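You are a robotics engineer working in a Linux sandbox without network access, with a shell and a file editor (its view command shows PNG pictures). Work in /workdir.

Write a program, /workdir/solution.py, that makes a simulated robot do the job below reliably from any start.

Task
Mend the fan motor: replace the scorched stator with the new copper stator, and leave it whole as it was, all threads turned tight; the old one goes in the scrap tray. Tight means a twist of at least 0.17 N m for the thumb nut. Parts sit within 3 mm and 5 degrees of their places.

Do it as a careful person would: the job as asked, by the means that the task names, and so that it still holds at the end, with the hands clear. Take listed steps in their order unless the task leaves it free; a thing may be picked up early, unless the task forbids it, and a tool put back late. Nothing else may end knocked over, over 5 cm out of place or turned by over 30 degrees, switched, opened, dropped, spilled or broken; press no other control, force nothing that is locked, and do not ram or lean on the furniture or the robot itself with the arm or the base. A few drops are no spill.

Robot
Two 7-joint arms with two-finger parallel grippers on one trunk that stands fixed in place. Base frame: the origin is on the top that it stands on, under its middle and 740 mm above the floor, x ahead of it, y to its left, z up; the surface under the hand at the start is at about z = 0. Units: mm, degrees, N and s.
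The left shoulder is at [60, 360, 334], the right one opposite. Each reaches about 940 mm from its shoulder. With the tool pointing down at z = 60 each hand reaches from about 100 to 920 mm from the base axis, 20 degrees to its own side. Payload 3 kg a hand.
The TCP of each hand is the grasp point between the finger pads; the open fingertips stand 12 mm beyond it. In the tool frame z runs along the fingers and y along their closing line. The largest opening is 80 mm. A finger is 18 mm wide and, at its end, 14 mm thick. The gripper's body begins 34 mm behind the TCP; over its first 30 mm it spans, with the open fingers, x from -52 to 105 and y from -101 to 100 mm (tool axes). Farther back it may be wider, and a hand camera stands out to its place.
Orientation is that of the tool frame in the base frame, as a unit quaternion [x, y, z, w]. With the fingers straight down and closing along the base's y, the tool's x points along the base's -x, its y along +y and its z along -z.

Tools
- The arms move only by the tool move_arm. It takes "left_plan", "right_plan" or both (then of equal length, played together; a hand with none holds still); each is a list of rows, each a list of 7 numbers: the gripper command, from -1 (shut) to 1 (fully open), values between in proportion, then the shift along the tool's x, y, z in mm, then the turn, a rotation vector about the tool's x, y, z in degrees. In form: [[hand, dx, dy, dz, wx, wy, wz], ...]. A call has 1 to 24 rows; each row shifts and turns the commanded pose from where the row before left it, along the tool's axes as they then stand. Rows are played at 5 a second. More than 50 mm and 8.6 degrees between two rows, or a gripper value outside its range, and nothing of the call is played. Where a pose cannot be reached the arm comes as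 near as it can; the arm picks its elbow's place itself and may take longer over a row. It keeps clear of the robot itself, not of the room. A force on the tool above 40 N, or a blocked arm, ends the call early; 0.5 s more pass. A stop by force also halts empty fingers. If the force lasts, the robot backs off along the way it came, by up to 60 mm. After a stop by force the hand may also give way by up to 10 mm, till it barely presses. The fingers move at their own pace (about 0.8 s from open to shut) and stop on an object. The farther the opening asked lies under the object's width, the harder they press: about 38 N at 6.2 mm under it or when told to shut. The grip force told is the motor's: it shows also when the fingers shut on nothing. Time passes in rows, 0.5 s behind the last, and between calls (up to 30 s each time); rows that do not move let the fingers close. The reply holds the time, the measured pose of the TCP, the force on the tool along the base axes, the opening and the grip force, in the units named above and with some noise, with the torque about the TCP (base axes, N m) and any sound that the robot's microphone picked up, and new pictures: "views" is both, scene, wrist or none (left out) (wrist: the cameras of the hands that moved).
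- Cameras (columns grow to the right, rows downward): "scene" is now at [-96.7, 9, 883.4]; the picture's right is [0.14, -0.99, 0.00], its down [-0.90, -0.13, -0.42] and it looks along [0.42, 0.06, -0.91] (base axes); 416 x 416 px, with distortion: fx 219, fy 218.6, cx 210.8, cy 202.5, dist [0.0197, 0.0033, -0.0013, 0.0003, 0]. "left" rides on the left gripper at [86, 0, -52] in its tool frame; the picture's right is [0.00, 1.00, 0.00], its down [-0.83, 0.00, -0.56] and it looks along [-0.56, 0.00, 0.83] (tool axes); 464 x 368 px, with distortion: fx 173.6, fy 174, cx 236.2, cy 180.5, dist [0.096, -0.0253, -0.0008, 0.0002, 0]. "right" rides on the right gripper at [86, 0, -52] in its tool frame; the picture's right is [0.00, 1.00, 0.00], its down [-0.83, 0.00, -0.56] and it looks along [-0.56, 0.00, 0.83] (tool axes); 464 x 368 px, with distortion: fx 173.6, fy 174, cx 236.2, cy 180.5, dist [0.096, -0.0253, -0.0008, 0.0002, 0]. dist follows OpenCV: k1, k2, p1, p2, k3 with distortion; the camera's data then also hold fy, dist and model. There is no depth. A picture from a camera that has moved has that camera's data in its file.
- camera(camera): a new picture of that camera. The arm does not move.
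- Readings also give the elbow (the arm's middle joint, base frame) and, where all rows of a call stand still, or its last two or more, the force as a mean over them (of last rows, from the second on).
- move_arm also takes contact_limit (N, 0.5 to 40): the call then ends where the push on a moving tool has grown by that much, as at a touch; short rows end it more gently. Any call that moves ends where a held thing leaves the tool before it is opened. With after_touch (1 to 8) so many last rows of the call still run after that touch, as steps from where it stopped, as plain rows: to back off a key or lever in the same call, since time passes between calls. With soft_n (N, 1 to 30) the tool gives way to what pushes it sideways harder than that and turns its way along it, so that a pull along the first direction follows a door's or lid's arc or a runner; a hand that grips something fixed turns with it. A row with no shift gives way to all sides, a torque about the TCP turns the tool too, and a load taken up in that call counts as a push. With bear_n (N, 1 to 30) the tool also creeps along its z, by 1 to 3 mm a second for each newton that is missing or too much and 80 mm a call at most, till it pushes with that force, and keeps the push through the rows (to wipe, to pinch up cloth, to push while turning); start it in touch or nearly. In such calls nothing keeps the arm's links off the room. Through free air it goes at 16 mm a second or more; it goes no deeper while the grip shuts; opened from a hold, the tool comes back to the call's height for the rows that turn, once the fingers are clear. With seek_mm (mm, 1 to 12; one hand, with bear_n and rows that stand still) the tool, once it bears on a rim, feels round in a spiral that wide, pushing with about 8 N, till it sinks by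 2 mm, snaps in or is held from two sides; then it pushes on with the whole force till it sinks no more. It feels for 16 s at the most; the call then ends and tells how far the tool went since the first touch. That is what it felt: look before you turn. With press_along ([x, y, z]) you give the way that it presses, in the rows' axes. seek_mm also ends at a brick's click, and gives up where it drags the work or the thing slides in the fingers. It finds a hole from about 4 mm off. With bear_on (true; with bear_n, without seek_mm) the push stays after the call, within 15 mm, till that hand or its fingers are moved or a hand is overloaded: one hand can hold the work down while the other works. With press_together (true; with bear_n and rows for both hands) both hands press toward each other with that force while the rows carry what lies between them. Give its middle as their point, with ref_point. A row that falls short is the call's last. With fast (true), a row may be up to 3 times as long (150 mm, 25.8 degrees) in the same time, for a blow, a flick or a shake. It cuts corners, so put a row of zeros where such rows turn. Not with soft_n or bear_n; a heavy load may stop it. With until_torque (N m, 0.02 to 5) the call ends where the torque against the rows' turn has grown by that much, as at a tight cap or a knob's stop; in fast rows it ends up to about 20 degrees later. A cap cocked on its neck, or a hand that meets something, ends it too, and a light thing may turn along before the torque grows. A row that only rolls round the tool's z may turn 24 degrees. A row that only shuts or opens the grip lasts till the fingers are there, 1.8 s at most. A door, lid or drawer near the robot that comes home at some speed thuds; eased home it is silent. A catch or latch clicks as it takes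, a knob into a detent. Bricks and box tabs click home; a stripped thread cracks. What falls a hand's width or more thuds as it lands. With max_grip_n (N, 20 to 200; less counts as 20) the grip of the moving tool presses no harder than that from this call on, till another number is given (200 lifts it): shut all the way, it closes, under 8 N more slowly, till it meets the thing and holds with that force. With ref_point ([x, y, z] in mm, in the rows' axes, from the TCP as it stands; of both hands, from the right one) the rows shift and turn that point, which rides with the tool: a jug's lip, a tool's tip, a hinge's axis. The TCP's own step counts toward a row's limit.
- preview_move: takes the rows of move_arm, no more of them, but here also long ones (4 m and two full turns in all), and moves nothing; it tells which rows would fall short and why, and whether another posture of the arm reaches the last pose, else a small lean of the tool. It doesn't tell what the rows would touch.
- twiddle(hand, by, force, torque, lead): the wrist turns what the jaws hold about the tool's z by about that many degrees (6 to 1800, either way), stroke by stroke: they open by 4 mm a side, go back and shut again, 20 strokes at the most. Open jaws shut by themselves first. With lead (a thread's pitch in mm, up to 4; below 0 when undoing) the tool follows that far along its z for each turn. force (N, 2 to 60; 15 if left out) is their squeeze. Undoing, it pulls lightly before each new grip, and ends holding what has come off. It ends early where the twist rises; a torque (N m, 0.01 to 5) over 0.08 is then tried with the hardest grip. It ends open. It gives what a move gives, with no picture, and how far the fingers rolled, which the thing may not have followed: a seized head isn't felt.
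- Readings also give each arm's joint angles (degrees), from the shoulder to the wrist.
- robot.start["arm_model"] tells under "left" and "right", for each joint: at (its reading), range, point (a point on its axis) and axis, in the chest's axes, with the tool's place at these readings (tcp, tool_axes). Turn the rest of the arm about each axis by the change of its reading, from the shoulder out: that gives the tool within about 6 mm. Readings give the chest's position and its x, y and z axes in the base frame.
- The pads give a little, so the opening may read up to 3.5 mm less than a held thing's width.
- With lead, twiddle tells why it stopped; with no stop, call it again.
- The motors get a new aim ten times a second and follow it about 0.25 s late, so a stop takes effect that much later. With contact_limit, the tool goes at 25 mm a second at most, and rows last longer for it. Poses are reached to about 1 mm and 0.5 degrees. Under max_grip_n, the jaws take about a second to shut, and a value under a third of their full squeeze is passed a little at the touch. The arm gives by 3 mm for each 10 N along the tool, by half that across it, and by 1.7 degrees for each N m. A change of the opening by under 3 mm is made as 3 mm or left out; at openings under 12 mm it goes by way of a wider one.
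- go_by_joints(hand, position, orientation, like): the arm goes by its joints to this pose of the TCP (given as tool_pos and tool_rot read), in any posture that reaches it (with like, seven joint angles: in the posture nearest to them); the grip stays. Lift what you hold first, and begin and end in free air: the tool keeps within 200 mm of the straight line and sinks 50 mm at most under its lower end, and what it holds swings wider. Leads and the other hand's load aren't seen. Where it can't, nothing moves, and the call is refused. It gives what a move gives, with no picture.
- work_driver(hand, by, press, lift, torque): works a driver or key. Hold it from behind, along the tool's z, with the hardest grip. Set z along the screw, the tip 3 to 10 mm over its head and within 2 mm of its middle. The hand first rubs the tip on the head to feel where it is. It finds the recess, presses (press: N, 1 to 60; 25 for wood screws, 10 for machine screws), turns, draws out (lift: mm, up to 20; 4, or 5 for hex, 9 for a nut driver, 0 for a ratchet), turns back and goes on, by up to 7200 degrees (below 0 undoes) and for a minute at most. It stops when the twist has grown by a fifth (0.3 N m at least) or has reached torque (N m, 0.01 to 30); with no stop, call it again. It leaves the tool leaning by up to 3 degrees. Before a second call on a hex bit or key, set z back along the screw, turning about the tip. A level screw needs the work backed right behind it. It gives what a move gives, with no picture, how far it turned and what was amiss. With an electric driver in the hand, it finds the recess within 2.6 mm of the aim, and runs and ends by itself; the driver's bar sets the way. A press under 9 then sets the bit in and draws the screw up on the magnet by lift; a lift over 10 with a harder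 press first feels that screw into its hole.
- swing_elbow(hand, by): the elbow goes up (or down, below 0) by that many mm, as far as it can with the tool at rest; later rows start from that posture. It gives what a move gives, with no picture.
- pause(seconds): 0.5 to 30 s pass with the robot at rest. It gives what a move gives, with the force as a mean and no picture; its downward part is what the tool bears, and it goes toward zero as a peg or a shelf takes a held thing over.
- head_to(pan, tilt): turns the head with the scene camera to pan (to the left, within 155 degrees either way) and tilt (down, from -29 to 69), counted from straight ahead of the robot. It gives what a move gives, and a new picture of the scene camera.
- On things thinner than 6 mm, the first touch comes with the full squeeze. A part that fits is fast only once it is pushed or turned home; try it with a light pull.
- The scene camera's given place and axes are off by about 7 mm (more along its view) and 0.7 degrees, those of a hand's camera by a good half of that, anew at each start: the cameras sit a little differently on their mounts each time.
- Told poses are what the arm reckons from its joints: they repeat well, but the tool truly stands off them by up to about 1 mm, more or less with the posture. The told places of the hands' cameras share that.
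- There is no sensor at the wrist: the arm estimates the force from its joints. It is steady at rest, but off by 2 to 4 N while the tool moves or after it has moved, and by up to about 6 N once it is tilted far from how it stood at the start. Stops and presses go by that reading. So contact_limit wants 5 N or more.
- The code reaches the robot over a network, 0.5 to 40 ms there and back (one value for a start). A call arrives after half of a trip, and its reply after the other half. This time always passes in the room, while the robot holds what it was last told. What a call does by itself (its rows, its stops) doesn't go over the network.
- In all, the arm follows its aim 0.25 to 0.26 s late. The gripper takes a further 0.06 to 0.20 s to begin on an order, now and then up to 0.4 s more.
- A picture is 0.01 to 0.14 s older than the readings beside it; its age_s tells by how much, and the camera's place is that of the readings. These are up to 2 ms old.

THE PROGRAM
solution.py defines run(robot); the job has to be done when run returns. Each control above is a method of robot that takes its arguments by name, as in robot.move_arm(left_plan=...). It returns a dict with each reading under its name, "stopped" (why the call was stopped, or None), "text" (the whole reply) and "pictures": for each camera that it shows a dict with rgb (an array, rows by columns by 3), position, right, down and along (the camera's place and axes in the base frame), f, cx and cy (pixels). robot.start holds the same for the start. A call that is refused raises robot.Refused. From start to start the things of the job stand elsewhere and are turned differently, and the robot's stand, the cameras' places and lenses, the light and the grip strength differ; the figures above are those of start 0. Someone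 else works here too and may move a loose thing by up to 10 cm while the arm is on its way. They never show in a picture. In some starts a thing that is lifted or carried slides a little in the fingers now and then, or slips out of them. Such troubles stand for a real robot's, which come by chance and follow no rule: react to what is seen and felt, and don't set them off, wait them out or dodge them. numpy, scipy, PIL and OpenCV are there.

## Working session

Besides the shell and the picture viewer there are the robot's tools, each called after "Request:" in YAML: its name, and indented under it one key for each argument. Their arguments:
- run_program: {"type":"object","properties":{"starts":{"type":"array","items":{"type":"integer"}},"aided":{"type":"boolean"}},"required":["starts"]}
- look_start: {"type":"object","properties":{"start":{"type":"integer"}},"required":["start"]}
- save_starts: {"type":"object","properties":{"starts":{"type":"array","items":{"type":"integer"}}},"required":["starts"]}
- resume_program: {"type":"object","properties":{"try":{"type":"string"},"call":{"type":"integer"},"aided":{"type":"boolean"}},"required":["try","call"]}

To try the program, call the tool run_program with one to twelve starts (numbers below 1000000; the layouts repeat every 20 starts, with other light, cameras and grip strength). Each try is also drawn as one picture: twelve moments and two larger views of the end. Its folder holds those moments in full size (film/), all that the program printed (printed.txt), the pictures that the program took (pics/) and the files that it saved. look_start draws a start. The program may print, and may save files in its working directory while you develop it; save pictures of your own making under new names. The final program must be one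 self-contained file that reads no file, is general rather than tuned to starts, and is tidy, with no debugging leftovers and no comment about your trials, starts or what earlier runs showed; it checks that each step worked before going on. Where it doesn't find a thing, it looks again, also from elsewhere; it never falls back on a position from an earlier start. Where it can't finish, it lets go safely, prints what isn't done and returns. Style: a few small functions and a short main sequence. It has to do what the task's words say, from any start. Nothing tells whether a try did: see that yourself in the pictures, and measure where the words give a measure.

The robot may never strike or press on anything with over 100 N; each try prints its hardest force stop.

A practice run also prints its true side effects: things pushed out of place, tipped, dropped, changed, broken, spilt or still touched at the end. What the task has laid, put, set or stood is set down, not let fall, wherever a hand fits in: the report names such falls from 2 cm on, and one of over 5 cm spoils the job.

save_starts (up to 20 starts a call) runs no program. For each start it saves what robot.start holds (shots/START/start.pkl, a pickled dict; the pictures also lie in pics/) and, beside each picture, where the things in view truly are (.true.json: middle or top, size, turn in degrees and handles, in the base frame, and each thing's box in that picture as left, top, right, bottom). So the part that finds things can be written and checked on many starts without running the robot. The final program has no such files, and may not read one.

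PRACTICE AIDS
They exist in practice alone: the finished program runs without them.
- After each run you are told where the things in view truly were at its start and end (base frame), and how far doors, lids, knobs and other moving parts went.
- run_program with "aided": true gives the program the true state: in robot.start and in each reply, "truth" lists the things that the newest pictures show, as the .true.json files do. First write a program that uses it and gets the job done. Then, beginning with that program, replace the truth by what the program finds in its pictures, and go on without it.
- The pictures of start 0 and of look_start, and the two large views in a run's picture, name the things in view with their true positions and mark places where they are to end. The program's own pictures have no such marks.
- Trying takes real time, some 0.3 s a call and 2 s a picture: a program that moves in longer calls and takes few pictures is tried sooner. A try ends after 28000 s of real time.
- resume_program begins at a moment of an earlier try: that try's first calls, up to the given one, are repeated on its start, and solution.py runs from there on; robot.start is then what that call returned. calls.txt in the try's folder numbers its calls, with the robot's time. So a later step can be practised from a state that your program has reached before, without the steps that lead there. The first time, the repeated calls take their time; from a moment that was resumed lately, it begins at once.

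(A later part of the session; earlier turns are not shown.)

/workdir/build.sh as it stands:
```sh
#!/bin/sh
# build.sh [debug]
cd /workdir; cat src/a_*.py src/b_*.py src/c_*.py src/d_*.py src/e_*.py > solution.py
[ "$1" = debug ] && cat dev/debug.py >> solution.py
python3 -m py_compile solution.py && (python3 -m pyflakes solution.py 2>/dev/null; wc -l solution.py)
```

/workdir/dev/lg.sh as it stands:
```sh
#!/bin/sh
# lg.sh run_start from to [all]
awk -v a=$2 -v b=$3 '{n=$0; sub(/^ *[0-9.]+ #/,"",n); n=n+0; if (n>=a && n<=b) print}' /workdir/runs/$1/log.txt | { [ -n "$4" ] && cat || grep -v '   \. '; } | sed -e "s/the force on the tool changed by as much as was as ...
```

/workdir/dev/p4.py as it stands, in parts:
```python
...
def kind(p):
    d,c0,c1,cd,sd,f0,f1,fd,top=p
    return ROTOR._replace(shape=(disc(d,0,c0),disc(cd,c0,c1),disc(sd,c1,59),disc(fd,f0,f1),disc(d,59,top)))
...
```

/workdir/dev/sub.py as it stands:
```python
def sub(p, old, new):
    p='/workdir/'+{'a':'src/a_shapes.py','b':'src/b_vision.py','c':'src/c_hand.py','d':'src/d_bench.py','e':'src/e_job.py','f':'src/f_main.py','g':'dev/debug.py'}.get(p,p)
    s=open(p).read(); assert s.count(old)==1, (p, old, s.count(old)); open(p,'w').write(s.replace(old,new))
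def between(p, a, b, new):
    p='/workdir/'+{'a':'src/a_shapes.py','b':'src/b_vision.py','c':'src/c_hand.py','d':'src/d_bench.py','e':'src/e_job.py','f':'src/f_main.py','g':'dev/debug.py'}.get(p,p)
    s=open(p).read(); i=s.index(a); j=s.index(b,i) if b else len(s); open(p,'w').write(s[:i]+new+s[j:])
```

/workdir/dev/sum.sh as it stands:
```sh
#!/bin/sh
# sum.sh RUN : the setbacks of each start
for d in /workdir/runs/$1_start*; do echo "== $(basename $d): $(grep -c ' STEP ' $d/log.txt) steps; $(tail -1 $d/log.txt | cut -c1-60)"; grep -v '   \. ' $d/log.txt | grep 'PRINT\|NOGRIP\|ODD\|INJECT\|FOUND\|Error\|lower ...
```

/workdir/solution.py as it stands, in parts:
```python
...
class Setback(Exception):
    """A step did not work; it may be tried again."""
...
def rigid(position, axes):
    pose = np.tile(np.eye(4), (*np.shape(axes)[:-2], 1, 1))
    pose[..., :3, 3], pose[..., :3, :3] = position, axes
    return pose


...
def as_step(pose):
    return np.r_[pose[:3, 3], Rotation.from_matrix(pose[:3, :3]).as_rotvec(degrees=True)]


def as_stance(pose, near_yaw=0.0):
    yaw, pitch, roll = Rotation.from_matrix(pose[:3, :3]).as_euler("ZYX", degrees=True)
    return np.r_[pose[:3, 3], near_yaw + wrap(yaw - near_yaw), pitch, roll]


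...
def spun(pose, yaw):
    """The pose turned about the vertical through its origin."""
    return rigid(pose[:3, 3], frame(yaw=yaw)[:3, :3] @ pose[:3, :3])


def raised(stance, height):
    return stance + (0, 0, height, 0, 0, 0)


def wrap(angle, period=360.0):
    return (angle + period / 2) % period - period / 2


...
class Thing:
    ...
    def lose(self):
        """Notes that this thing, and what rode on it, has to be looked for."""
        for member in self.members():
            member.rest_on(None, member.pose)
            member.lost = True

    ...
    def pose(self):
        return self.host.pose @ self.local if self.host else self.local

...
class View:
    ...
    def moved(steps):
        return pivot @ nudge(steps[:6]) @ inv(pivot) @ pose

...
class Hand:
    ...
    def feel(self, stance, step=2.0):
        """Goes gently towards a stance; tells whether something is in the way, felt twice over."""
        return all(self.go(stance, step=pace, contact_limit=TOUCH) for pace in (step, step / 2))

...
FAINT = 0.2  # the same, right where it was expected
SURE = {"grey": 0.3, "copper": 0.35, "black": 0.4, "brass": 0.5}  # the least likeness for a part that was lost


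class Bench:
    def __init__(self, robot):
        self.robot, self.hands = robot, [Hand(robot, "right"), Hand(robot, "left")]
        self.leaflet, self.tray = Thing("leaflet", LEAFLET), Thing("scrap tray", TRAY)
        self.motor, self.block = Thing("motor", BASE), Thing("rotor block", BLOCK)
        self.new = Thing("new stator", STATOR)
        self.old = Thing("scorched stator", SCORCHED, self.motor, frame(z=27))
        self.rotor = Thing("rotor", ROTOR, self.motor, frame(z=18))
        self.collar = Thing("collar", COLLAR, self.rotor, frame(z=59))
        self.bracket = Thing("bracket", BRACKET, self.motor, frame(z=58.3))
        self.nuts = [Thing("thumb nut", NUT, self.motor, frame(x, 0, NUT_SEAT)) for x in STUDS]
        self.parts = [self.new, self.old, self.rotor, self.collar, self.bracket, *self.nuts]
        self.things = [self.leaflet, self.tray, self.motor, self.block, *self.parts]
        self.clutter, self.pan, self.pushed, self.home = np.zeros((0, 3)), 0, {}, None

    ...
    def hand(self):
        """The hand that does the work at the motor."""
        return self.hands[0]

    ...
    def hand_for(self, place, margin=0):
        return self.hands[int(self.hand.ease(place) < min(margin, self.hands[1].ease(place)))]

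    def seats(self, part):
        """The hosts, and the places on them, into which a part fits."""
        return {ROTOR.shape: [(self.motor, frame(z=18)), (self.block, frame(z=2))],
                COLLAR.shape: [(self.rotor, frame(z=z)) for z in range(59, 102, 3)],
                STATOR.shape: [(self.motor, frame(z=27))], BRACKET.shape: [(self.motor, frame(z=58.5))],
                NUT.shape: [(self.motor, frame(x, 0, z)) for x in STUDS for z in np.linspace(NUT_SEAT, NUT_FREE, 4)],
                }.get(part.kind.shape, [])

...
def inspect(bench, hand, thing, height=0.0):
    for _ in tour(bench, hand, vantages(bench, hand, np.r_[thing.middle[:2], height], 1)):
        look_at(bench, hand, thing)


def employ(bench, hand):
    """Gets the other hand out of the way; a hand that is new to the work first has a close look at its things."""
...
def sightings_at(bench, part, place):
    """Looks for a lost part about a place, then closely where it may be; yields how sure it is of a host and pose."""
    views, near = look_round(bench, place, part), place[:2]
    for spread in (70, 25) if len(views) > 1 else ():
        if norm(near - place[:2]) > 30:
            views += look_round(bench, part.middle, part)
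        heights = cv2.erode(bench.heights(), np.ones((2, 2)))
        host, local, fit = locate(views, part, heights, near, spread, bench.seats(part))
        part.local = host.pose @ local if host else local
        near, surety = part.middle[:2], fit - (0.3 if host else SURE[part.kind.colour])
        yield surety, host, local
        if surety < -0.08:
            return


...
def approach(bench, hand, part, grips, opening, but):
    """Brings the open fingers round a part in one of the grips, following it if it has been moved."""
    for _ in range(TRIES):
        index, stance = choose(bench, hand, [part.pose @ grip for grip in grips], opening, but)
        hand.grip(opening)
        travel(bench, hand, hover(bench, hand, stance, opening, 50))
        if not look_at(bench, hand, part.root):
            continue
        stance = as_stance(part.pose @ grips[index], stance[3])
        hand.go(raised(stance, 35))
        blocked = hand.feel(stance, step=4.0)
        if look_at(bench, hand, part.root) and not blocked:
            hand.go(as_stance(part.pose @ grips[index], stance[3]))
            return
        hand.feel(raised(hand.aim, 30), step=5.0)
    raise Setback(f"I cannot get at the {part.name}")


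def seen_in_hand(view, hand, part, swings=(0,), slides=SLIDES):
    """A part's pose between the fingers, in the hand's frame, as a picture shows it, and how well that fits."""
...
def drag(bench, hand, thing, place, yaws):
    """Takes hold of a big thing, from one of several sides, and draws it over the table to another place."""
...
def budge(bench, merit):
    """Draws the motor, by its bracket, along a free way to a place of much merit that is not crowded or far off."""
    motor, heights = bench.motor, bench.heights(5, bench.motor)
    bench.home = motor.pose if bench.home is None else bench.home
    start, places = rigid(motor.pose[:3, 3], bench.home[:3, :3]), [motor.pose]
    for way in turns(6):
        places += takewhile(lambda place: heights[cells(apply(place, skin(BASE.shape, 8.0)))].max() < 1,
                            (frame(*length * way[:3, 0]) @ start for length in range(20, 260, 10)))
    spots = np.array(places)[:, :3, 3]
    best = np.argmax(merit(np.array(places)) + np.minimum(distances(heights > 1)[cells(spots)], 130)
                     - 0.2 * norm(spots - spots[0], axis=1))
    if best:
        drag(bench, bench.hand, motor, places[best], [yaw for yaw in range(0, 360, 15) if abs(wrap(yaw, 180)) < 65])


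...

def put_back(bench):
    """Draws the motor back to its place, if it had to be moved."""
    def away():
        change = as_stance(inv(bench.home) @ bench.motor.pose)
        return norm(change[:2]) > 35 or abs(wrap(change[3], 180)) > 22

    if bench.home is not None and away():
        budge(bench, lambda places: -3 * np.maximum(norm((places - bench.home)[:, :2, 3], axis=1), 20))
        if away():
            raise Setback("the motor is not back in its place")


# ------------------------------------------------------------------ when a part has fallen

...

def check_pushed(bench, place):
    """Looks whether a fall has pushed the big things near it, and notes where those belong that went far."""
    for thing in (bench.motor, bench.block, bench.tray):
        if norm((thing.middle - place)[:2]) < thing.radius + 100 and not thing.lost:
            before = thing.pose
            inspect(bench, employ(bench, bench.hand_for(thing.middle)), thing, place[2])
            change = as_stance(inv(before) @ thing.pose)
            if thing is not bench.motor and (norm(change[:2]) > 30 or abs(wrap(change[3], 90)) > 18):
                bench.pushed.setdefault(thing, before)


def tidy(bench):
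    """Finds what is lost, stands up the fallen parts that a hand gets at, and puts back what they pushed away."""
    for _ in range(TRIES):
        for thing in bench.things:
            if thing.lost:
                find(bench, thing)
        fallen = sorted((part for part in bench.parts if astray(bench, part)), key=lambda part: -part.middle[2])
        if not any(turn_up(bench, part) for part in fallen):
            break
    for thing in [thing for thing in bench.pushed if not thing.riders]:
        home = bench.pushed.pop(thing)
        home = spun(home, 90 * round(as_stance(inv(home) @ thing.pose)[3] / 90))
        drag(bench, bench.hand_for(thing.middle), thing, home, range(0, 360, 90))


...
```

View /workdir/pics/chk146.png

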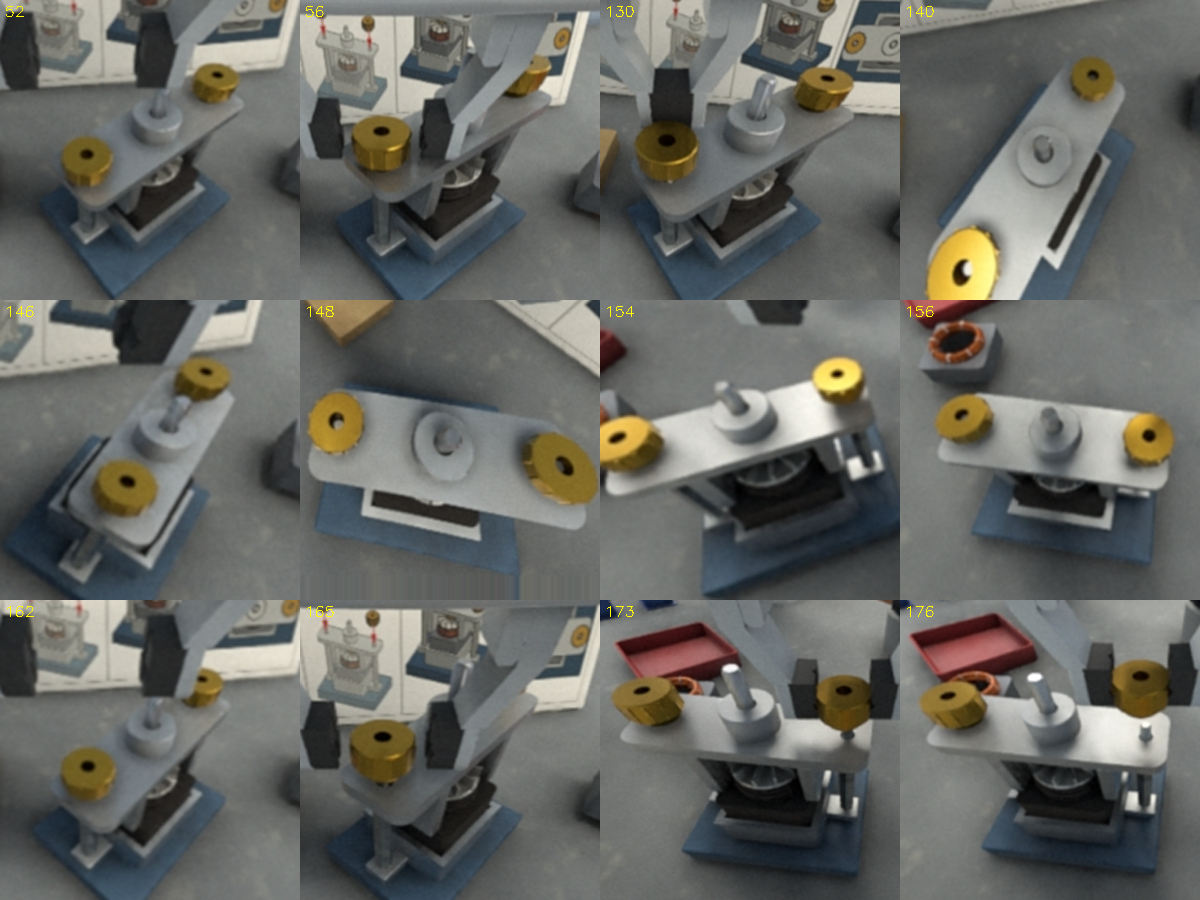

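```bash
cd /workdir && python3 - <<'E'
import sys; sys.path.insert(0,'dev')
from sub import *
sub('d', '''SURE = {"grey": 0.3, "copper": 0.35, "black": 0.4, "brass": 0.5}  # the least likeness for a part that was lost
''', '''# The least likeness at which a lost part of a colour counts as found: lying anyhow, and in one of its seats.
SURE = {"grey": (0.3, 0.3), "copper": (0.35, 0.15), "black": (0.4, 0.15), "brass": (0.5, 0.3)}
''')
sub('d', "fit - (0.3 if host else SURE[part.kind.colour])", "fit - SURE[part.kind.colour][bool(host)]")
sub('e', '''        hand.feel(raised(hand.aim, 30), step=5.0)
    raise Setback(f"I cannot get at the {part.name}")
''', '''        hand.feel(raised(hand.aim, 30), step=5.0)
    if part in bench.parts:
        part.lose()
    raise Setback(f"I cannot get at the {part.name}")
''')
between('e', 'def put_back(bench):', '# ------------------------------------------------------------------ when a part has fallen', '''def displaced(home, place, period):
    """Whether a place is too far off, or turned too much, to pass for a thing's home."""
    change = as_stance(inv(home) @ place)
    return norm(change[:2]) > 33 or abs(wrap(change[3], period)) > 20


def put_back(bench):
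    """Draws the motor back to its place, if it had to be moved or was pushed."""
    home = bench.homes.get(bench.motor, bench.motor.pose)
    if displaced(home, bench.motor.pose, 180):
        budge(bench, lambda places: np.array([-3 * max(norm((place - home)[:2, 3]), 20)
                                              - 50 * displaced(home, place, 180) for place in places]))
    if displaced(home, bench.motor.pose, 180):
        raise Setback("the motor is not back in its place")


''')
sub('e', '''    bench.home = motor.pose if bench.home is None else bench.home
    start, places = rigid(motor.pose[:3, 3], bench.home[:3, :3]), [motor.pose]
''', '''    start, places = rigid(motor.pose[:3, 3], bench.homes.setdefault(motor, motor.pose)[:3, :3]), [motor.pose]
''')
between('e', 'def check_pushed(bench, place):', 'def tidy(bench):', '''def check_pushed(bench, place):
    """Looks whether a fall has pushed the big things near it, and notes where those belong that it has moved."""
    for thing in (bench.motor, bench.block, bench.tray):
        if norm((thing.middle - place)[:2]) < thing.radius + 100 and not thing.lost:
            before = thing.pose
            inspect(bench, employ(bench, bench.hand_for(thing.middle)), thing, place[2])
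            if norm(as_step(inv(before) @ thing.pose)) > 6:
                bench.homes.setdefault(thing, before)


''')
sub('e', '''    for thing in [thing for thing in bench.pushed if not thing.riders]:
        home = bench.pushed.pop(thing)
        home = spun(home, 90 * round(as_stance(inv(home) @ thing.pose)[3] / 90))
        drag(bench, bench.hand_for(thing.middle), thing, home, range(0, 360, 90))
''', '''    for thing in (bench.block, bench.tray):
        if displaced(bench.homes.get(thing, thing.pose), thing.pose, 90) and not thing.riders:
            home = bench.homes.pop(thing)
            home = spun(home, 90 * round(as_stance(inv(home) @ thing.pose)[3] / 90))
            drag(bench, bench.hand_for(thing.middle), thing, home, range(0, 360, 90))
''')
sub('d', "self.clutter, self.pan, self.pushed, self.home = np.zeros((0, 3)), 0, {}, None", "self.clutter, self.pan, self.homes = np.zeros((0, 3)), 0, {}")
E
grep -n "\.home\b\|pushed" src/*.py dev/debug.py; ./build.sh; awk 'length>120' solution.py
```

```text
src/e_job.py:260:    """Draws the motor back to its place, if it had to be moved or was pushed."""
src/e_job.py:346:def check_pushed(bench, place):
src/e_job.py:347:    """Looks whether a fall has pushed the big things near it, and notes where those belong that it has moved."""
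src/e_job.py:357:    """Finds what is lost, stands up the fallen parts that a hand gets at, and puts back what they pushed away."""
src/e_job.py:378:        check_pushed(bench, thing.middle)
1780 solution.py
```

```bash
cd /workdir && for d in runs/0[2-6]*; do [ -f $d/printed.txt ] || continue; if grep -q "slipped" $d/printed.txt && ! grep -q "INJECT" $d/solution.py; then echo -n "${d##*start}:$(grep -c slipped $d/printed.txt) "; fi; done; echo; ./build.sh debug
```

```text
0:1 1:1 5:1 6:2 1:1 5:1 7:1 25:2 26:3 27:1 36:1 38:1 45:1 79:2 38:1 50:3 59:1 39:1 59:2 99:2 42:1 45:1 42:1 69:4 71:1 72:1 121:1 116:1 121:1 94:1 95:2 96:2 200:1 202:2 207:1 213:1 218:1 240:1 241:1 243:1 249:1 146:2 147:1 146:1 147:2 
1873 solution.py
```

Request:
run_program:
  starts: [6,25,26,38,50,59,69,79,95,96,99,202]
  aided: true

```text
start 6: the program ran to its end; ended at 918 s after 571 calls; force stops 0; side effects: none; picture: runs/063_start6/film.png
truly, at the start (base frame, mm): motor base middle [321.0, 120.0, 52.0], turned -59.0 degrees; copper stator middle [328.0, -43.0, 20.0], turned 142.0 degrees; bearing bracket middle [321.0, 120.0, 82.0], turned -59.0 degrees; scorched stator middle [321.0, 120.0, 47.0], turned -59.0 degrees; scrap top [290.0, -170.0, 4.0], turned -90.0 degrees; fan motor leaflet middle [579.0, 121.0, 133.0], turned -90.0 degrees; rotor block middle [360.0, 270.0, 10.0], turned -90.0 degrees
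truly, at the end (base frame, mm): motor base middle [323.0, 119.0, 52.0], turned -61.0 degrees; copper stator middle [323.0, 119.0, 47.0], turned -151.0 degrees; rotor middle [323.0, 119.0, 71.0], turned -60.0 degrees; bearing bracket middle [323.0, 119.0, 82.0], turned -61.0 degrees; thumb nut middle [299.0, 161.0, 101.0], turned 31.0 degrees; thumb nut middle [346.0, 77.0, 101.0], turned -105.0 degrees; scorched stator middle [290.0, -170.0, 24.0], turned -60.0 degrees; scrap top [290.0, -170.0, 4.0], turned -90.0 degrees

start 25: the program ran to its end; ended at 952 s after 572 calls; force stops 0; side effects: none; picture: runs/063_start25/film.png
truly, at the start (base frame, mm): motor base middle [150.0, 51.0, 52.0], turned -80.0 degrees; copper stator middle [298.0, -19.0, 20.0], turned 18.0 degrees; bearing bracket middle [150.0, 51.0, 82.0], turned -80.0 degrees; thumb nut middle [141.0, 98.0, 101.0], turned -80.0 degrees; thumb nut middle [158.0, 3.0, 101.0], turned -80.0 degrees; scorched stator middle [150.0, 51.0, 47.0], turned -80.0 degrees; scrap top [290.0, -170.0, 4.0], turned -90.0 degrees; fan motor leaflet middle [579.0, 51.0, 133.0], turned -91.0 degrees; scrap tray middle [290.0, -170.0, 11.0], turned -90.0 degrees; primary coil middle [340.0, -405.0, 14.0], turned -90.0 degrees; rotor block middle [360.0, 270.0, 10.0], turned -90.0 degrees; primary coil middle [250.0, -405.0, 14.0], turned -90.0 degrees; fibre spacer middle [342.0, -498.0, 20.0], turned -90.0 degrees
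truly, at the end (base frame, mm): motor base middle [148.0, 50.0, 52.0], turned -81.0 degrees; copper stator middle [148.0, 50.0, 47.0], turned 9.0 degrees; rotor middle [147.0, 50.0, 71.0], turned -80.0 degrees; bearing bracket middle [147.0, 49.0, 82.0], turned -81.0 degrees; thumb nut middle [140.0, 97.0, 101.0], turned 39.0 degrees; thumb nut middle [155.0, 2.0, 101.0], turned 75.0 degrees; scorched stator middle [290.0, -171.0, 24.0], turned -30.0 degrees; scrap top [290.0, -170.0, 4.0], turned -90.0 degrees
Trying again: the thumb nut slipped out of the fingers.

start 26: the program ran to its end; ended at 829 s after 532 calls; force stops 0; side effects: none; picture: runs/063_start26/film.png
truly, at the start (base frame, mm): motor base middle [321.0, 120.0, 52.0], turned -59.0 degrees; copper stator middle [328.0, -43.0, 20.0], turned 142.0 degrees; bearing bracket middle [321.0, 120.0, 82.0], turned -59.0 degrees; thumb nut middle [346.0, 78.0, 101.0], turned -59.0 degrees; scorched stator middle [321.0, 120.0, 47.0], turned -59.0 degrees; scrap top [290.0, -170.0, 4.0], turned -90.0 degrees; fan motor leaflet middle [579.0, 121.0, 133.0], turned -90.0 degrees; rotor block middle [360.0, 270.0, 10.0], turned -90.0 degrees; scrap tray middle [290.0, -170.0, 11.0], turned -90.0 degrees
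truly, at the end (base frame, mm): motor base middle [320.0, 120.0, 52.0], turned -58.0 degrees; copper stator middle [320.0, 120.0, 47.0], turned -148.0 degrees; rotor middle [320.0, 120.0, 71.0], turned -58.0 degrees; bearing bracket middle [320.0, 120.0, 82.0], turned -58.0 degrees; thumb nut middle [295.0, 161.0, 101.0], turned 35.0 degrees; thumb nut middle [345.0, 79.0, 101.0], turned -114.0 degrees; scorched stator middle [291.0, -169.0, 24.0], turned -15.0 degrees; scrap top [290.0, -170.0, 4.0], turned -90.0 degrees

start 38: the program ran to its end; ended at 1013 s after 607 calls; force stops 0; side effects: none; picture: runs/063_start38/film.png
truly, at the start (base frame, mm): motor base middle [229.0, 136.0, 52.0], turned -65.0 degrees; copper stator middle [417.0, 77.0, 20.0], turned -39.0 degrees; bearing bracket middle [229.0, 136.0, 82.0], turned -65.0 degrees; thumb nut middle [209.0, 179.0, 101.0], turned -65.0 degrees; thumb nut middle [249.0, 92.0, 101.0], turned -65.0 degrees; scorched stator middle [229.0, 136.0, 47.0], turned -65.0 degrees; scrap top [290.0, -70.0, 4.0], turned -90.0 degrees; fan motor leaflet middle [603.0, 250.0, 133.0], turned -95.0 degrees; rotor block middle [360.0, 370.0, 10.0], turned -90.0 degrees; scrap tray middle [290.0, -70.0, 11.0], turned -90.0 degrees
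truly, at the end (base frame, mm): motor base middle [228.0, 136.0, 52.0], turned -65.0 degrees; copper stator middle [227.0, 136.0, 47.0], turned 25.0 degrees; rotor middle [227.0, 136.0, 71.0], turned -64.0 degrees; bearing bracket middle [227.0, 136.0, 82.0], turned -65.0 degrees; thumb nut middle [207.0, 179.0, 101.0], turned -90.0 degrees; thumb nut middle [248.0, 92.0, 101.0], turned 32.0 degrees; scorched stator middle [289.0, -70.0, 24.0], turned -75.0 degrees; scrap top [290.0, -70.0, 4.0], turned -90.0 degrees
Trying again: the thumb nut slipped out of the fingers.
Trying again: the bracket slipped out of the fingers.

start 50: the program ran to its end; ended at 911 s after 603 calls; force stops 0; side effects: none; picture: runs/063_start50/film.png
truly, at the start (base frame, mm): motor base middle [166.0, 67.0, 52.0], turned -113.0 degrees; copper stator middle [324.0, 26.0, 20.0], turned -29.0 degrees; bearing bracket middle [166.0, 67.0, 82.0], turned -113.0 degrees; thumb nut middle [185.0, 111.0, 101.0], turned -113.0 degrees; thumb nut middle [147.0, 22.0, 101.0], turned -113.0 degrees; scorched stator middle [166.0, 67.0, 47.0], turned -113.0 degrees; scrap top [290.0, -170.0, 4.0], turned -90.0 degrees; fan motor leaflet middle [542.0, 160.0, 133.0], turned -100.0 degrees; rotor block middle [360.0, 270.0, 10.0], turned -90.0 degrees; scrap tray middle [290.0, -170.0, 11.0], turned -90.0 degrees; primary coil middle [340.0, -405.0, 14.0], turned -90.0 degrees; iron yoke middle [430.0, -540.0, 12.0], turned -90.0 degrees; fibre spacer middle [342.0, -498.0, 20.0], turned -90.0 degrees
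truly, at the end (base frame, mm): motor base middle [166.0, 64.0, 52.0], turned -113.0 degrees; copper stator middle [166.0, 64.0, 47.0], turned -23.0 degrees; rotor middle [166.0, 64.0, 71.0], turned -114.0 degrees; bearing bracket middle [165.0, 64.0, 82.0], turned -113.0 degrees; thumb nut middle [184.0, 108.0, 101.0], turned 133.0 degrees; thumb nut middle [147.0, 20.0, 101.0], turned -126.0 degrees; scorched stator middle [291.0, -171.0, 24.0], turned -45.0 degrees; scrap top [290.0, -170.0, 4.0], turned -90.0 degrees

start 59: the program ran to its end; ended at 946 s after 582 calls; force stops 0; side effects: none; picture: runs/063_start59/film.png
truly, at the start (base frame, mm): motor base middle [47.0, 167.0, 52.0], turned -19.0 degrees; copper stator middle [144.0, 1.0, 20.0], turned -136.0 degrees; bearing bracket middle [47.0, 167.0, 82.0], turned -19.0 degrees; thumb nut middle [2.0, 183.0, 101.0], turned -19.0 degrees; thumb nut middle [92.0, 152.0, 101.0], turned -19.0 degrees; scorched stator middle [47.0, 167.0, 47.0], turned -19.0 degrees; scrap top [240.0, -120.0, 4.0], turned -90.0 degrees; fan motor leaflet middle [502.0, 158.0, 133.0], turned -88.0 degrees; rotor block middle [310.0, 320.0, 10.0], turned -90.0 degrees
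truly, at the end (base frame, mm): motor base middle [49.0, 147.0, 52.0], turned -25.0 degrees; copper stator middle [50.0, 148.0, 47.0], turned -116.0 degrees; rotor middle [50.0, 147.0, 71.0], turned -25.0 degrees; bearing bracket middle [49.0, 148.0, 82.0], turned -26.0 degrees; thumb nut middle [6.0, 168.0, 101.0], turned -56.0 degrees; thumb nut middle [93.0, 126.0, 101.0], turned 9.0 degrees; scorched stator middle [242.0, -120.0, 24.0], turned 1.0 degrees; scrap top [240.0, -120.0, 4.0], turned -90.0 degrees

start 69: the program ran to its end; ended at 1474 s after 749 calls; force stops 0; side effects: none; picture: runs/063_start69/film.png
truly, at the start (base frame, mm): motor base middle [326.0, -10.0, 52.0], turned -86.0 degrees; copper stator middle [160.0, -42.0, 20.0], turned -56.0 degrees; bearing bracket middle [326.0, -10.0, 82.0], turned -86.0 degrees; scorched stator middle [326.0, -10.0, 47.0], turned -86.0 degrees; scrap top [240.0, -220.0, 4.0], turned -90.0 degrees; fan motor leaflet middle [558.0, 38.0, 133.0], turned -93.0 degrees; primary coil middle [290.0, -455.0, 14.0], turned -90.0 degrees; iron yoke middle [380.0, -590.0, 12.0], turned -90.0 degrees; fibre spacer middle [292.0, -548.0, 20.0], turned -90.0 degrees; scrap tray middle [240.0, -220.0, 11.0], turned -90.0 degrees; rotor block middle [310.0, 220.0, 10.0], turned -90.0 degrees; fibre spacer middle [292.0, -632.0, 20.0], turned -90.0 degrees; spacer board middle [250.0, -590.0, 9.0], turned -90.0 degrees
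truly, at the end (base frame, mm): motor base middle [324.0, -10.0, 52.0], turned -86.0 degrees; copper stator middle [324.0, -10.0, 47.0], turned -86.0 degrees; bearing bracket middle [324.0, -9.0, 82.0], turned -86.0 degrees; thumb nut middle [321.0, 38.0, 101.0], turned -79.0 degrees; thumb nut middle [327.0, -58.0, 101.0], turned -54.0 degrees; scorched stator middle [239.0, -219.0, 24.0], turned -90.0 degrees; scrap top [240.0, -220.0, 4.0], turned -90.0 degrees
Trying again: the thumb nut slipped out of the fingers.
Trying again: the thumb nut slipped out of the fingers.
Trying again: the bracket slipped out of the fingers.

start 79: the program ran to its end; ended at 1175 s after 724 calls; force stops 0; side effects: none; picture: runs/063_start79/film.png
truly, at the start (base frame, mm): motor base middle [47.0, 167.0, 52.0], turned -19.0 degrees; copper stator middle [144.0, 1.0, 20.0], turned -136.0 degrees; bearing bracket middle [47.0, 167.0, 82.0], turned -19.0 degrees; thumb nut middle [2.0, 183.0, 101.0], turned -19.0 degrees; thumb nut middle [92.0, 152.0, 101.0], turned -19.0 degrees; scorched stator middle [47.0, 167.0, 47.0], turned -19.0 degrees; scrap top [240.0, -120.0, 4.0], turned -90.0 degrees; fan motor leaflet middle [502.0, 158.0, 133.0], turned -88.0 degrees; rotor block middle [310.0, 320.0, 10.0], turned -90.0 degrees
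truly, at the end (base frame, mm): motor base middle [67.0, 156.0, 52.0], turned -19.0 degrees; copper stator middle [66.0, 156.0, 47.0], turned -109.0 degrees; rotor middle [66.0, 156.0, 71.0], turned -18.0 degrees; bearing bracket middle [66.0, 156.0, 82.0], turned -19.0 degrees; thumb nut middle [21.0, 172.0, 101.0], turned -73.0 degrees; thumb nut middle [112.0, 140.0, 101.0], turned 50.0 degrees; scorched stator middle [240.0, -120.0, 24.0], turned 0.0 degrees; scrap top [240.0, -120.0, 4.0], turned -90.0 degrees
Trying again: the thumb nut slipped out of the fingers.

start 95: the program ran to its end; ended at 963 s after 601 calls; force stops 0; side effects: none; picture: runs/063_start95/film.png
truly, at the start (base frame, mm): motor base middle [200.0, 91.0, 52.0], turned -140.0 degrees; copper stator middle [416.0, 62.0, 20.0], turned 101.0 degrees; bearing bracket middle [200.0, 91.0, 82.0], turned -140.0 degrees; thumb nut middle [237.0, 122.0, 101.0], turned -140.0 degrees; thumb nut middle [163.0, 60.0, 101.0], turned -140.0 degrees; scorched stator middle [200.0, 91.0, 47.0], turned -140.0 degrees; scrap top [283.0, -85.0, 4.0], turned 21.0 degrees; fan motor leaflet middle [582.0, 53.0, 133.0], turned -95.0 degrees; rotor block middle [360.0, 170.0, 10.0], turned -90.0 degrees; scrap tray middle [283.0, -85.0, 11.0], turned 21.0 degrees
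truly, at the end (base frame, mm): motor base middle [202.0, 90.0, 52.0], turned -141.0 degrees; copper stator middle [202.0, 90.0, 47.0], turned 129.0 degrees; rotor middle [202.0, 90.0, 71.0], turned -141.0 degrees; bearing bracket middle [202.0, 90.0, 82.0], turned -141.0 degrees; thumb nut middle [239.0, 121.0, 101.0], turned -26.0 degrees; thumb nut middle [165.0, 60.0, 101.0], turned 37.0 degrees; scorched stator middle [282.0, -85.0, 24.0], turned -144.0 degrees; scrap top [283.0, -85.0, 4.0], turned 21.0 degrees
Trying again: the thumb nut does not take on its thread.

start 96: the program ran to its end; ended at 1768 s after 887 calls; force stops 0; side effects: none; picture: runs/063_start96/film.png
truly, at the start (base frame, mm): motor base middle [372.0, 55.0, 52.0], turned -39.0 degrees; copper stator middle [136.0, 179.0, 20.0], turned 169.0 degrees; bearing bracket middle [372.0, 55.0, 82.0], turned -39.0 degrees; thumb nut middle [409.0, 25.0, 101.0], turned -39.0 degrees; scorched stator middle [372.0, 55.0, 47.0], turned -39.0 degrees; scrap top [186.0, 35.0, 4.0], turned 144.0 degrees; fan motor leaflet middle [602.0, 175.0, 133.0], turned -85.0 degrees; rotor block middle [360.0, 270.0, 10.0], turned -90.0 degrees
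truly, at the end (base frame, mm): motor base middle [371.0, 53.0, 52.0], turned -41.0 degrees; copper stator middle [371.0, 52.0, 47.0], turned -131.0 degrees; rotor middle [371.0, 52.0, 71.0], turned -40.0 degrees; bearing bracket middle [372.0, 52.0, 82.0], turned -41.0 degrees; thumb nut middle [335.0, 84.0, 101.0], turned 110.0 degrees; thumb nut middle [408.0, 21.0, 101.0], turned 62.0 degrees; scorched stator middle [187.0, 34.0, 24.0], turned -36.0 degrees; scrap top [186.0, 35.0, 4.0], turned 144.0 degrees
Trying again: the rotor slipped out of the fingers.
Trying again: the thumb nut slipped out of the fingers.
Trying again: the thumb nut slipped out of the fingers.
Trying again: the thumb nut is not where it was.
Trying again: the thumb nut slipped out of the fingers.
Trying again: the thumb nut slipped out of the fingers.

start 99: the program ran to its end; ended at 1229 s after 674 calls; force stops 1, the hardest at 40 N; side effects: none; picture: runs/063_start99/film.png
truly, at the start (base frame, mm): motor base middle [47.0, 167.0, 52.0], turned -19.0 degrees; copper stator middle [144.0, 1.0, 20.0], turned -136.0 degrees; bearing bracket middle [47.0, 167.0, 82.0], turned -19.0 degrees; thumb nut middle [2.0, 183.0, 101.0], turned -19.0 degrees; thumb nut middle [92.0, 152.0, 101.0], turned -19.0 degrees; scorched stator middle [47.0, 167.0, 47.0], turned -19.0 degrees; scrap top [240.0, -120.0, 4.0], turned -90.0 degrees; fan motor leaflet middle [502.0, 158.0, 133.0], turned -88.0 degrees; rotor block middle [310.0, 320.0, 10.0], turned -90.0 degrees
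truly, at the end (base frame, mm): motor base middle [64.0, 163.0, 52.0], turned -27.0 degrees; copper stator middle [65.0, 163.0, 47.0], turned -117.0 degrees; rotor middle [64.0, 163.0, 71.0], turned -28.0 degrees; bearing bracket middle [65.0, 163.0, 82.0], turned -27.0 degrees; thumb nut middle [21.0, 185.0, 101.0], turned -134.0 degrees; thumb nut middle [107.0, 142.0, 101.0], turned -37.0 degrees; scorched stator middle [241.0, -119.0, 24.0], turned -15.0 degrees; scrap top [240.0, -120.0, 4.0], turned -90.0 degrees
Trying again: the new stator is not where it was.

start 202: the program ran to its end; ended at 939 s after 582 calls; force stops 0; side effects: none; picture: runs/063_start202/film.png
truly, at the start (base frame, mm): motor base middle [329.0, 26.0, 52.0], turned -60.0 degrees; copper stator middle [203.0, -127.0, 20.0], turned 124.0 degrees; bearing bracket middle [329.0, 26.0, 82.0], turned -60.0 degrees; thumb nut middle [305.0, 67.0, 101.0], turned -60.0 degrees; thumb nut middle [353.0, -16.0, 101.0], turned -60.0 degrees; scorched stator middle [329.0, 26.0, 47.0], turned -60.0 degrees; scrap top [240.0, -270.0, 4.0], turned -90.0 degrees; fan motor leaflet middle [526.0, -65.0, 133.0], turned -87.0 degrees; scrap tray middle [240.0, -270.0, 11.0], turned -90.0 degrees; primary coil middle [290.0, -505.0, 14.0], turned -90.0 degrees; rotor block middle [310.0, 170.0, 10.0], turned -90.0 degrees
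truly, at the end (base frame, mm): motor base middle [329.0, 29.0, 52.0], turned -62.0 degrees; copper stator middle [330.0, 28.0, 47.0], turned -152.0 degrees; rotor middle [329.0, 28.0, 71.0], turned -62.0 degrees; bearing bracket middle [330.0, 28.0, 82.0], turned -62.0 degrees; thumb nut middle [306.0, 71.0, 101.0], turned -108.0 degrees; thumb nut middle [352.0, -14.0, 101.0], turned 134.0 degrees; scorched stator middle [241.0, -269.0, 24.0], turned -120.0 degrees; scrap top [240.0, -270.0, 4.0], turned -90.0 degrees
```

```bash
cd /workdir && ./build.sh >/dev/null; cp -r src src_v063; N=30 dev/sum.sh 063 | cut -c1-170 | grep -v "^==.* 12 steps; [89]..\.. #5"; grep -n "force on the tool passed" runs/063_start99/log.txt | cut -c1-220
```

```text
== 063_start202: 12 steps;  939.4 #582 END cpu 74
== 063_start25: 12 steps;  952.0 #572 END cpu 90
 735.5 #462 ! the thumb nut slipped out of the fingers.
 777.7 #479 FOUND thumb nut None [-62 144 5] tilt 0 fit 0.83 err [-0.9 -0.2 -1.8] yaw 0 tilt 0
== 063_start26: 12 steps;  828.6 #532 END cpu 40
== 063_start38: 12 steps; 1012.7 #607 END cpu 131
 328.1 #193 ! the thumb nut slipped out of the fingers.
 367.3 #209 FOUND thumb nut None [41 96 5] tilt 0 fit 0.89 err [-0.2 0.7 -0.7] yaw 0 tilt 0
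 450.5 #252 ! the bracket slipped out of the fingers.
 486.7 #268 FOUND bracket None [270 126 24] tilt 0 fit 0.82 err [-0.7 0.4 0.3] yaw -0.4 tilt 0
== 063_start50: 12 steps;  911.5 #603 END cpu 40
== 063_start59: 12 steps;  946.0 #582 END cpu 39
== 063_start6: 12 steps;  917.9 #571 END cpu 53
== 063_start69: 12 steps; 1473.6 #749 END cpu 368
 187 #98 ! the thumb nut slipped out of the fingers.
 295.6 #137 FOUND thumb nut None [-83 -2 6] tilt 0 fit 0.86 err [-1.6 0.9 -1. ] yaw 0 tilt 0
 337.4 #144 ODD thumb nut 23 [316 77 17 101 50 -0] o 22.4 rest 0
 344.6 #149 ! the thumb nut slipped out of the fingers.
 431.9 #175 FOUND thumb nut None [-76 42 6] tilt 180 fit 0.87 err [-1.8 0.6 -0.3] yaw 0 tilt 180
 431.9 #175 NOGRIP thumb nut
 471.9 #182 ODD thumb nut 23 [364 78 16 244 -20 -0] o 22.8 rest 0
 519.6 #207 FOUND thumb nut None [284 153 6] tilt 180 fit 0.87 err [-0.8 1.1 -0.3] yaw 0 tilt 180
 563.2 #216 ODD thumb nut 23 [499 -277 16 101 -20 -0] o 21.3 rest 111
 609.6 #242 FOUND thumb nut None [306 151 5] tilt 0 fit 0.91 err [-1.3 1.1 -1. ] yaw 0 tilt 0
 823.7 #366 ! the bracket slipped out of the fingers.
 866.2 #384 FOUND bracket None [272 105 24] tilt 0 fit 0.87 err [-1.1 1.2 -0.5] yaw -0.1 tilt 0
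== 063_start79: 12 steps; 1174.5 #724 END cpu 133
 112.1 #51 ODD new stator 56 [149 -5 33 134 -5 -0] o 55.9 rest 0
 156 #78 FOUND new stator None [275 -24 19] tilt 0 fit 0.75 err [ 0.3 -0.6 -0.5] yaw 0.1 tilt 0
 466.7 #267 ! the thumb nut slipped out of the fingers.
 510.3 #285 FOUND thumb nut motor [48 0 108] tilt 0 fit 0.93 err [-0.4 -0.6 1.2] yaw 0 tilt 0
== 063_start95: 12 steps;  963.2 #601 END cpu 97
 751.2 #491 ! the thumb nut does not take on its thread.
 798.2 #511 FOUND thumb nut None [-82 141 6] tilt 0 fit 0.91 err [ 0.1 -1. -1. ] yaw 0 tilt 0
== 063_start96: 12 steps; 1768.5 #887 END cpu 651
 396.9 #249 ! the rotor slipped out of the fingers.
 437.5 #267 FOUND rotor motor [0 0 71] tilt 0 fit 0.56 err [0.4 0.6 0.1] yaw 0 tilt 0
 489.8 #276 FOUND collar rotor [0 0 82] tilt 0 fit 0.71 err [ 0.4 -0.4 0.1] yaw 0 tilt 0
 721 #422 ! the thumb nut slipped out of the fingers.
 762.3 #440 FOUND thumb nut None [-41 -70 4] tilt 0 fit 0.89 err [ 0.2 0.9 -2.7] yaw 0 tilt 0
 805.8 #448 ODD thumb nut 23 [298 28 17 36 -10 -0] o 22.9 rest 0
 845.9 #472 FOUND thumb nut None [259 -109 5] tilt 0 fit 0.93 err [ 1. 0.4 -1.8] yaw 0 tilt 0
 895.8 #490 ! the thumb nut slipped out of the fingers.
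 991.7 #521 FOUND thumb nut None [167 -159 5] tilt 0 fit 0.89 err [ 0.3 -0.1 -1.7] yaw 0 tilt 0
1171.5 #626 ! the thumb nut is not where it was.
1253.4 #650 FOUND thumb nut None [195 -133 6] tilt 0 fit 0.93 err [ 0.7 -0.6 -1.4] yaw 0 tilt 0
1305.2 #668 ! the thumb nut slipped out of the fingers.
1345.2 #687 FOUND thumb nut None [92 -113 10] tilt 90 fit 0.66 err [ 0.9 -0.7 -0.8] yaw 0 tilt 90
1384.6 #694 ODD thumb nut 23 [368 -96 20 67 20 -0] o 21.3 rest 45
1421.6 #717 FOUND thumb nut None [162 -78 9] tilt 54 fit 0.82 err [-0.1 -0.5 -1.6] yaw 0 tilt 51
1461.8 #724 ODD thumb nut 23 [445 -108 21 75 29 -0] o 21.4 rest 0
1498.7 #747 FOUND thumb nut None [162 -79 5] tilt 0 fit 0.93 err [ 0.4 -0.4 -1.7] yaw 0 tilt 0
1547.3 #765 ! the thumb nut slipped out of the fingers.
1582.5 #780 FOUND thumb nut None [161 -79 5] tilt 0 fit 0.93 err [ 0.4 0.1 -1.5] yaw 0 tilt 0
== 063_start99: 12 steps; 1229.4 #674 END cpu 173
 481.8 #279 ODD thumb nut 23 [327 238 17 135 0 0] o 21.4 rest 0
 527.1 #302 FOUND thumb nut None [393 -261 5] tilt 0 fit 0.91 err [ 0.7 0.4 -1.7] yaw 0 tilt 0
 623 #336 ! the new stator is not where it was.
 754.7 #386 FOUND new stator None [-40 -221 18] tilt 0 fit 0.59 err [ 0.3 0.1 -1.3] yaw -0.2 tilt 0
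770:1175.4 #641    . r move 10 {'until_torque': 0.22} [298.4, 100.6, 108.6, 145.8, -0.2, 0.3] o 21.8 F [-2.4, -2.3, 4.0] Tz 0.01 q [72, 17, -9, 133, 6, 29, -87] ['stopped in row 5 (right hand): the force on the tool pass
```

```bash
cd /workdir && W=150 dev/lg.sh 063_start99 632 648 all | sed 's/\[.hardest.*//' ; echo; W=150 dev/lg.sh 063_start95 478 491 all | sed 's/\[.hardest.*//'
```

```text
1161.0 #632 r move 1 [298.4 101.6 109.7 -10.0 0.1 0.1] o 21.8 F [-0.1 -0.2 -1.2] Tz 0.07 q [102 22 -37 132 25 32 54] 
1161.9 #633 r move 1 [298.5 101.5 109.6 -10.0 0.0 0.1] o 33.7 F [0.5 -0.5 -1.1] Tz 0.08 q [102 22 -37 132 25 32 54] 
1164.4 #634 r move 10 [297.8 101.9 109.5 -134.7 0.1 0.0] o 33.7 F [1.1 -1.9 -1.3] Tz 0.02 q [59 17 2 133 -1 29 -161] 
1165.5 #635 r move 1 grip [298.1 101.8 109.5 -134.9 0.1 0.0] o 22.4 F [1.6 -1.3 -1.2] Tz 0.08 q [59 17 2 133 -1 29 -161] 
1168.8 #636 r move 10 {'until_torque': 0.22} [297.8 101.6 109.0 0.0 0.0 0.0] o 21.8 F [-0.5 1.2 -0.5] Tz 0.13 q [99 21 -34 132 23 31 46] 
1169.6 #637 r move 1 [297.8 101.7 108.9 -10.2 0.0 0.0] o 21.8 F [0.0 0.4 -0.3] Tz 0.1 q [102 22 -37 132 25 32 54] 
1170.5 #638 r move 1 [297.8 101.7 108.9 -10.2 0.0 0.0] o 33.7 F [0.1 0.1 -0.2] Tz 0.11 q [102 22 -37 132 25 32 54] 
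1173.0 #639 r move 10 [297.8 101.4 108.9 -134.3 -0.1 -0.0] o 33.7 F [1.7 0.1 -0.2] Tz 0.0 q [59 17 3 133 -2 29 -161] 
1173.9 #640 r move 1 grip [298.1 101.4 108.9 -135.0 -0.1 0.1] o 22.4 F [0.5 0.2 0.0] Tz 0.06 q [59 17 3 133 -1 29 -161] 
1175.4 #641 r move 10 {'until_torque': 0.22} [298.4 100.6 108.6 145.8 -0.2 0.3] o 21.8 F [-2.4 -2.3 4.0] Tz 0.01 q [72 17 -9 133 6 29 -87] ['stopped i
1176.1 #642 r move 1 [298.4 100.5 108.6 135.8 -0.2 0.3] o 21.8 F [-2.9 -2.3 0.9] Tz 0.2 q [74 17 -10 133 7 29 -78] 
1177.5 #643 r move 1 [298.3 100.4 108.5 135.7 -0.2 0.3] o 33.7 F [-0.1 0.6 -0.9] Tz 0.19 q [74 17 -10 133 7 29 -78] 
1178.8 #644 r move 4 [298.6 102.1 109.6 -134.1 0.2 0.1] o 33.7 F [0.0 -1.3 -0.7] Tz 0.1 q [58 17 3 133 -2 29 -161] 
1179.9 #645 r move 1 grip [299.0 101.7 109.5 -134.4 0.2 0.1] o 21.8 F [0.9 -1.7 -0.6] Tz 0.15 q [58 17 3 133 -2 29 -161] 
1181.1 #646 r move 10 {'until_torque': 0.22} [298.9 100.8 109.3 176.7 0.1 0.1] o 21.8 F [-0.8 0.0 0.2] Tz -0.06 q [66 17 -3 133 2 29 -115] ['stopped i
1181.8 #647 r move 1 [299.0 100.6 109.3 167.4 0.1 0.2] o 21.8 F [-3.3 -3.4 1.7] Tz 0.56 q [67 17 -4 133 2 29 -106] 
1182.8 #648 r move 1 [299.4 100.7 109.4 166.9 0.1 0.2] o 33.7 F [-0.8 -0.2 -0.3] Tz 0.08 q [67 17 -5 133 2 29 -106] 

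 735.8 #478 r move 4 cl [164.4 60.2 122.9 3.7 -5.3 -0.4] o 21.7 F [1.1 2.3 -2.0] Tz -0.13 q [87 4 -10 150 -10 23 82] 
 736.5 #479 r move 1 pic [164.4 60.3 123.0 3.7 -5.3 -0.3] o 21.7 F [1.1 2.3 -2.0] Tz -0.12 q [87 4 -10 150 -10 23 82] 
 736.5 #479 inhand thumb nut fit 0.75 seen [ -0.9 -0.4 -14.9 -0. 3.5 -0. ] kept [ -0. 0. -16. 0. 0. 0.] err [-1.8 0.3 0. ] yaw 0.0 tilt 5
 737.4 #480 r move 2 [164.2 60.0 133.4 3.7 -5.3 -0.3] o 21.7 F [2.2 -1.5 -1.8] Tz -0.16 q [86 2 -10 150 -10 25 82] 
 738.2 #481 r move 1 [164.2 60.1 133.3 3.7 -5.3 -0.3] o 21.7 F [2.2 -1.5 -1.8] Tz -0.16 q [86 2 -10 150 -10 25 82] 
 738.9 #482 r move 1 pic [164.2 60.1 133.3 3.7 -5.3 -0.3] o 21.7 F [2.2 -1.5 -1.7] Tz -0.15 q [86 2 -10 150 -10 25 82] 
 738.9 #482 inhand thumb nut fit 0.76 seen [ -1. -0.3 -15.5 -0. 3.8 -0. ] kept [ -0. 0. -16. 0. 0. 0.] err [-2. 0.1 1.3] yaw 0.0 tilt 5
 738.9 #482 inhand thumb nut fit 0.81 seen [ 4.1 -0.3 -18.5 -0. 1.9 -0. ] kept [ -0. 0. -16. 0. 0. 0.] err [-2. 0.1 1.3] yaw 0.0 tilt 5
 742.9 #484 r move 16 [352.5 31.1 30.1 14.7 0.3 -0.2] o 21.7 F [0.4 -0.3 -1.0] Tz -0.01 q [63 26 -7 137 11 17 29] 
 743.6 #485 r move 1 pic [352.3 31.1 30.3 14.7 0.3 -0.2] o 21.7 F [0.4 -0.3 -1.1] Tz -0.01 q [63 26 -8 137 11 17 30] 
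 743.6 #485 inhand thumb nut fit 0.87 seen [ 0.4 -0.3 -16.1 0. -1.4 -0. ] kept [ -0. 0. -16. 0. 0. 0.] err [-1.7 0.1 0.3] yaw 0.0 tilt 0
 743.6 #485 inhand thumb nut fit 0.86 seen [ 0.5 -0.3 -16.1 0. -1.6 -0. ] kept [ -0. 0. -16. 0. 0. 0.] err [-1.7 0.1 0.3] yaw 0.0 tilt 0
 744.7 #486 r move 2 [352.3 31.1 30.3 14.7 0.3 -0.2] o 21.7 F [0.4 -0.3 -1.1] Tz -0.01 q [63 26 -8 137 11 17 30] 
 747.0 #487 r move 10 cl [352.5 31.3 16.7 15.1 0.0 -0.1] o 21.7 F [-0.1 0.3 -0.2] Tz 0.04 q [62 28 -7 136 12 15 29] ["stopped in row 9: TOUCH
 748.3 #488 r move 6 cl [352.2 31.8 16.7 15.1 0.0 -0.1] o 21.7 F [-0.1 0.6 0.5] Tz 0.06 q [62 28 -7 136 12 15 29] ["stopped in row 4: TOUCH
 748.3 #488 lower True [ 0.2 -0.2 0.7 0.1 0. -0.1]
 749.2 #489 r move 1 [352.2 31.8 16.6 15.1 0.0 -0.1] o 35.3 F [0.0 1.0 0.0] Tz 0.06 q [62 28 -7 136 12 15 29] 
 750.5 #490 r move 4 [352.0 31.4 61.1 15.1 0.0 -0.1] o 35.3 F [-1.5 1.8 -1.4] Tz -0.22 q [64 21 -9 138 9 20 31] 
 751.2 #491 r move 1 pic [352.0 31.4 60.9 15.1 0.0 -0.1] o 35.3 F [-1.4 1.7 -1.4] Tz -0.23 q [64 21 -9 138 9 20 31] 
 751.2 #491 spot thumb nut True [0.91] [353.6 30.8 0.2 15. ] err [-0.4 -1.2 0.2] yaw 0.0 tilt 0
 751.2 #491 PRINT Trying again: the thumb nut does not take on its thread.
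```

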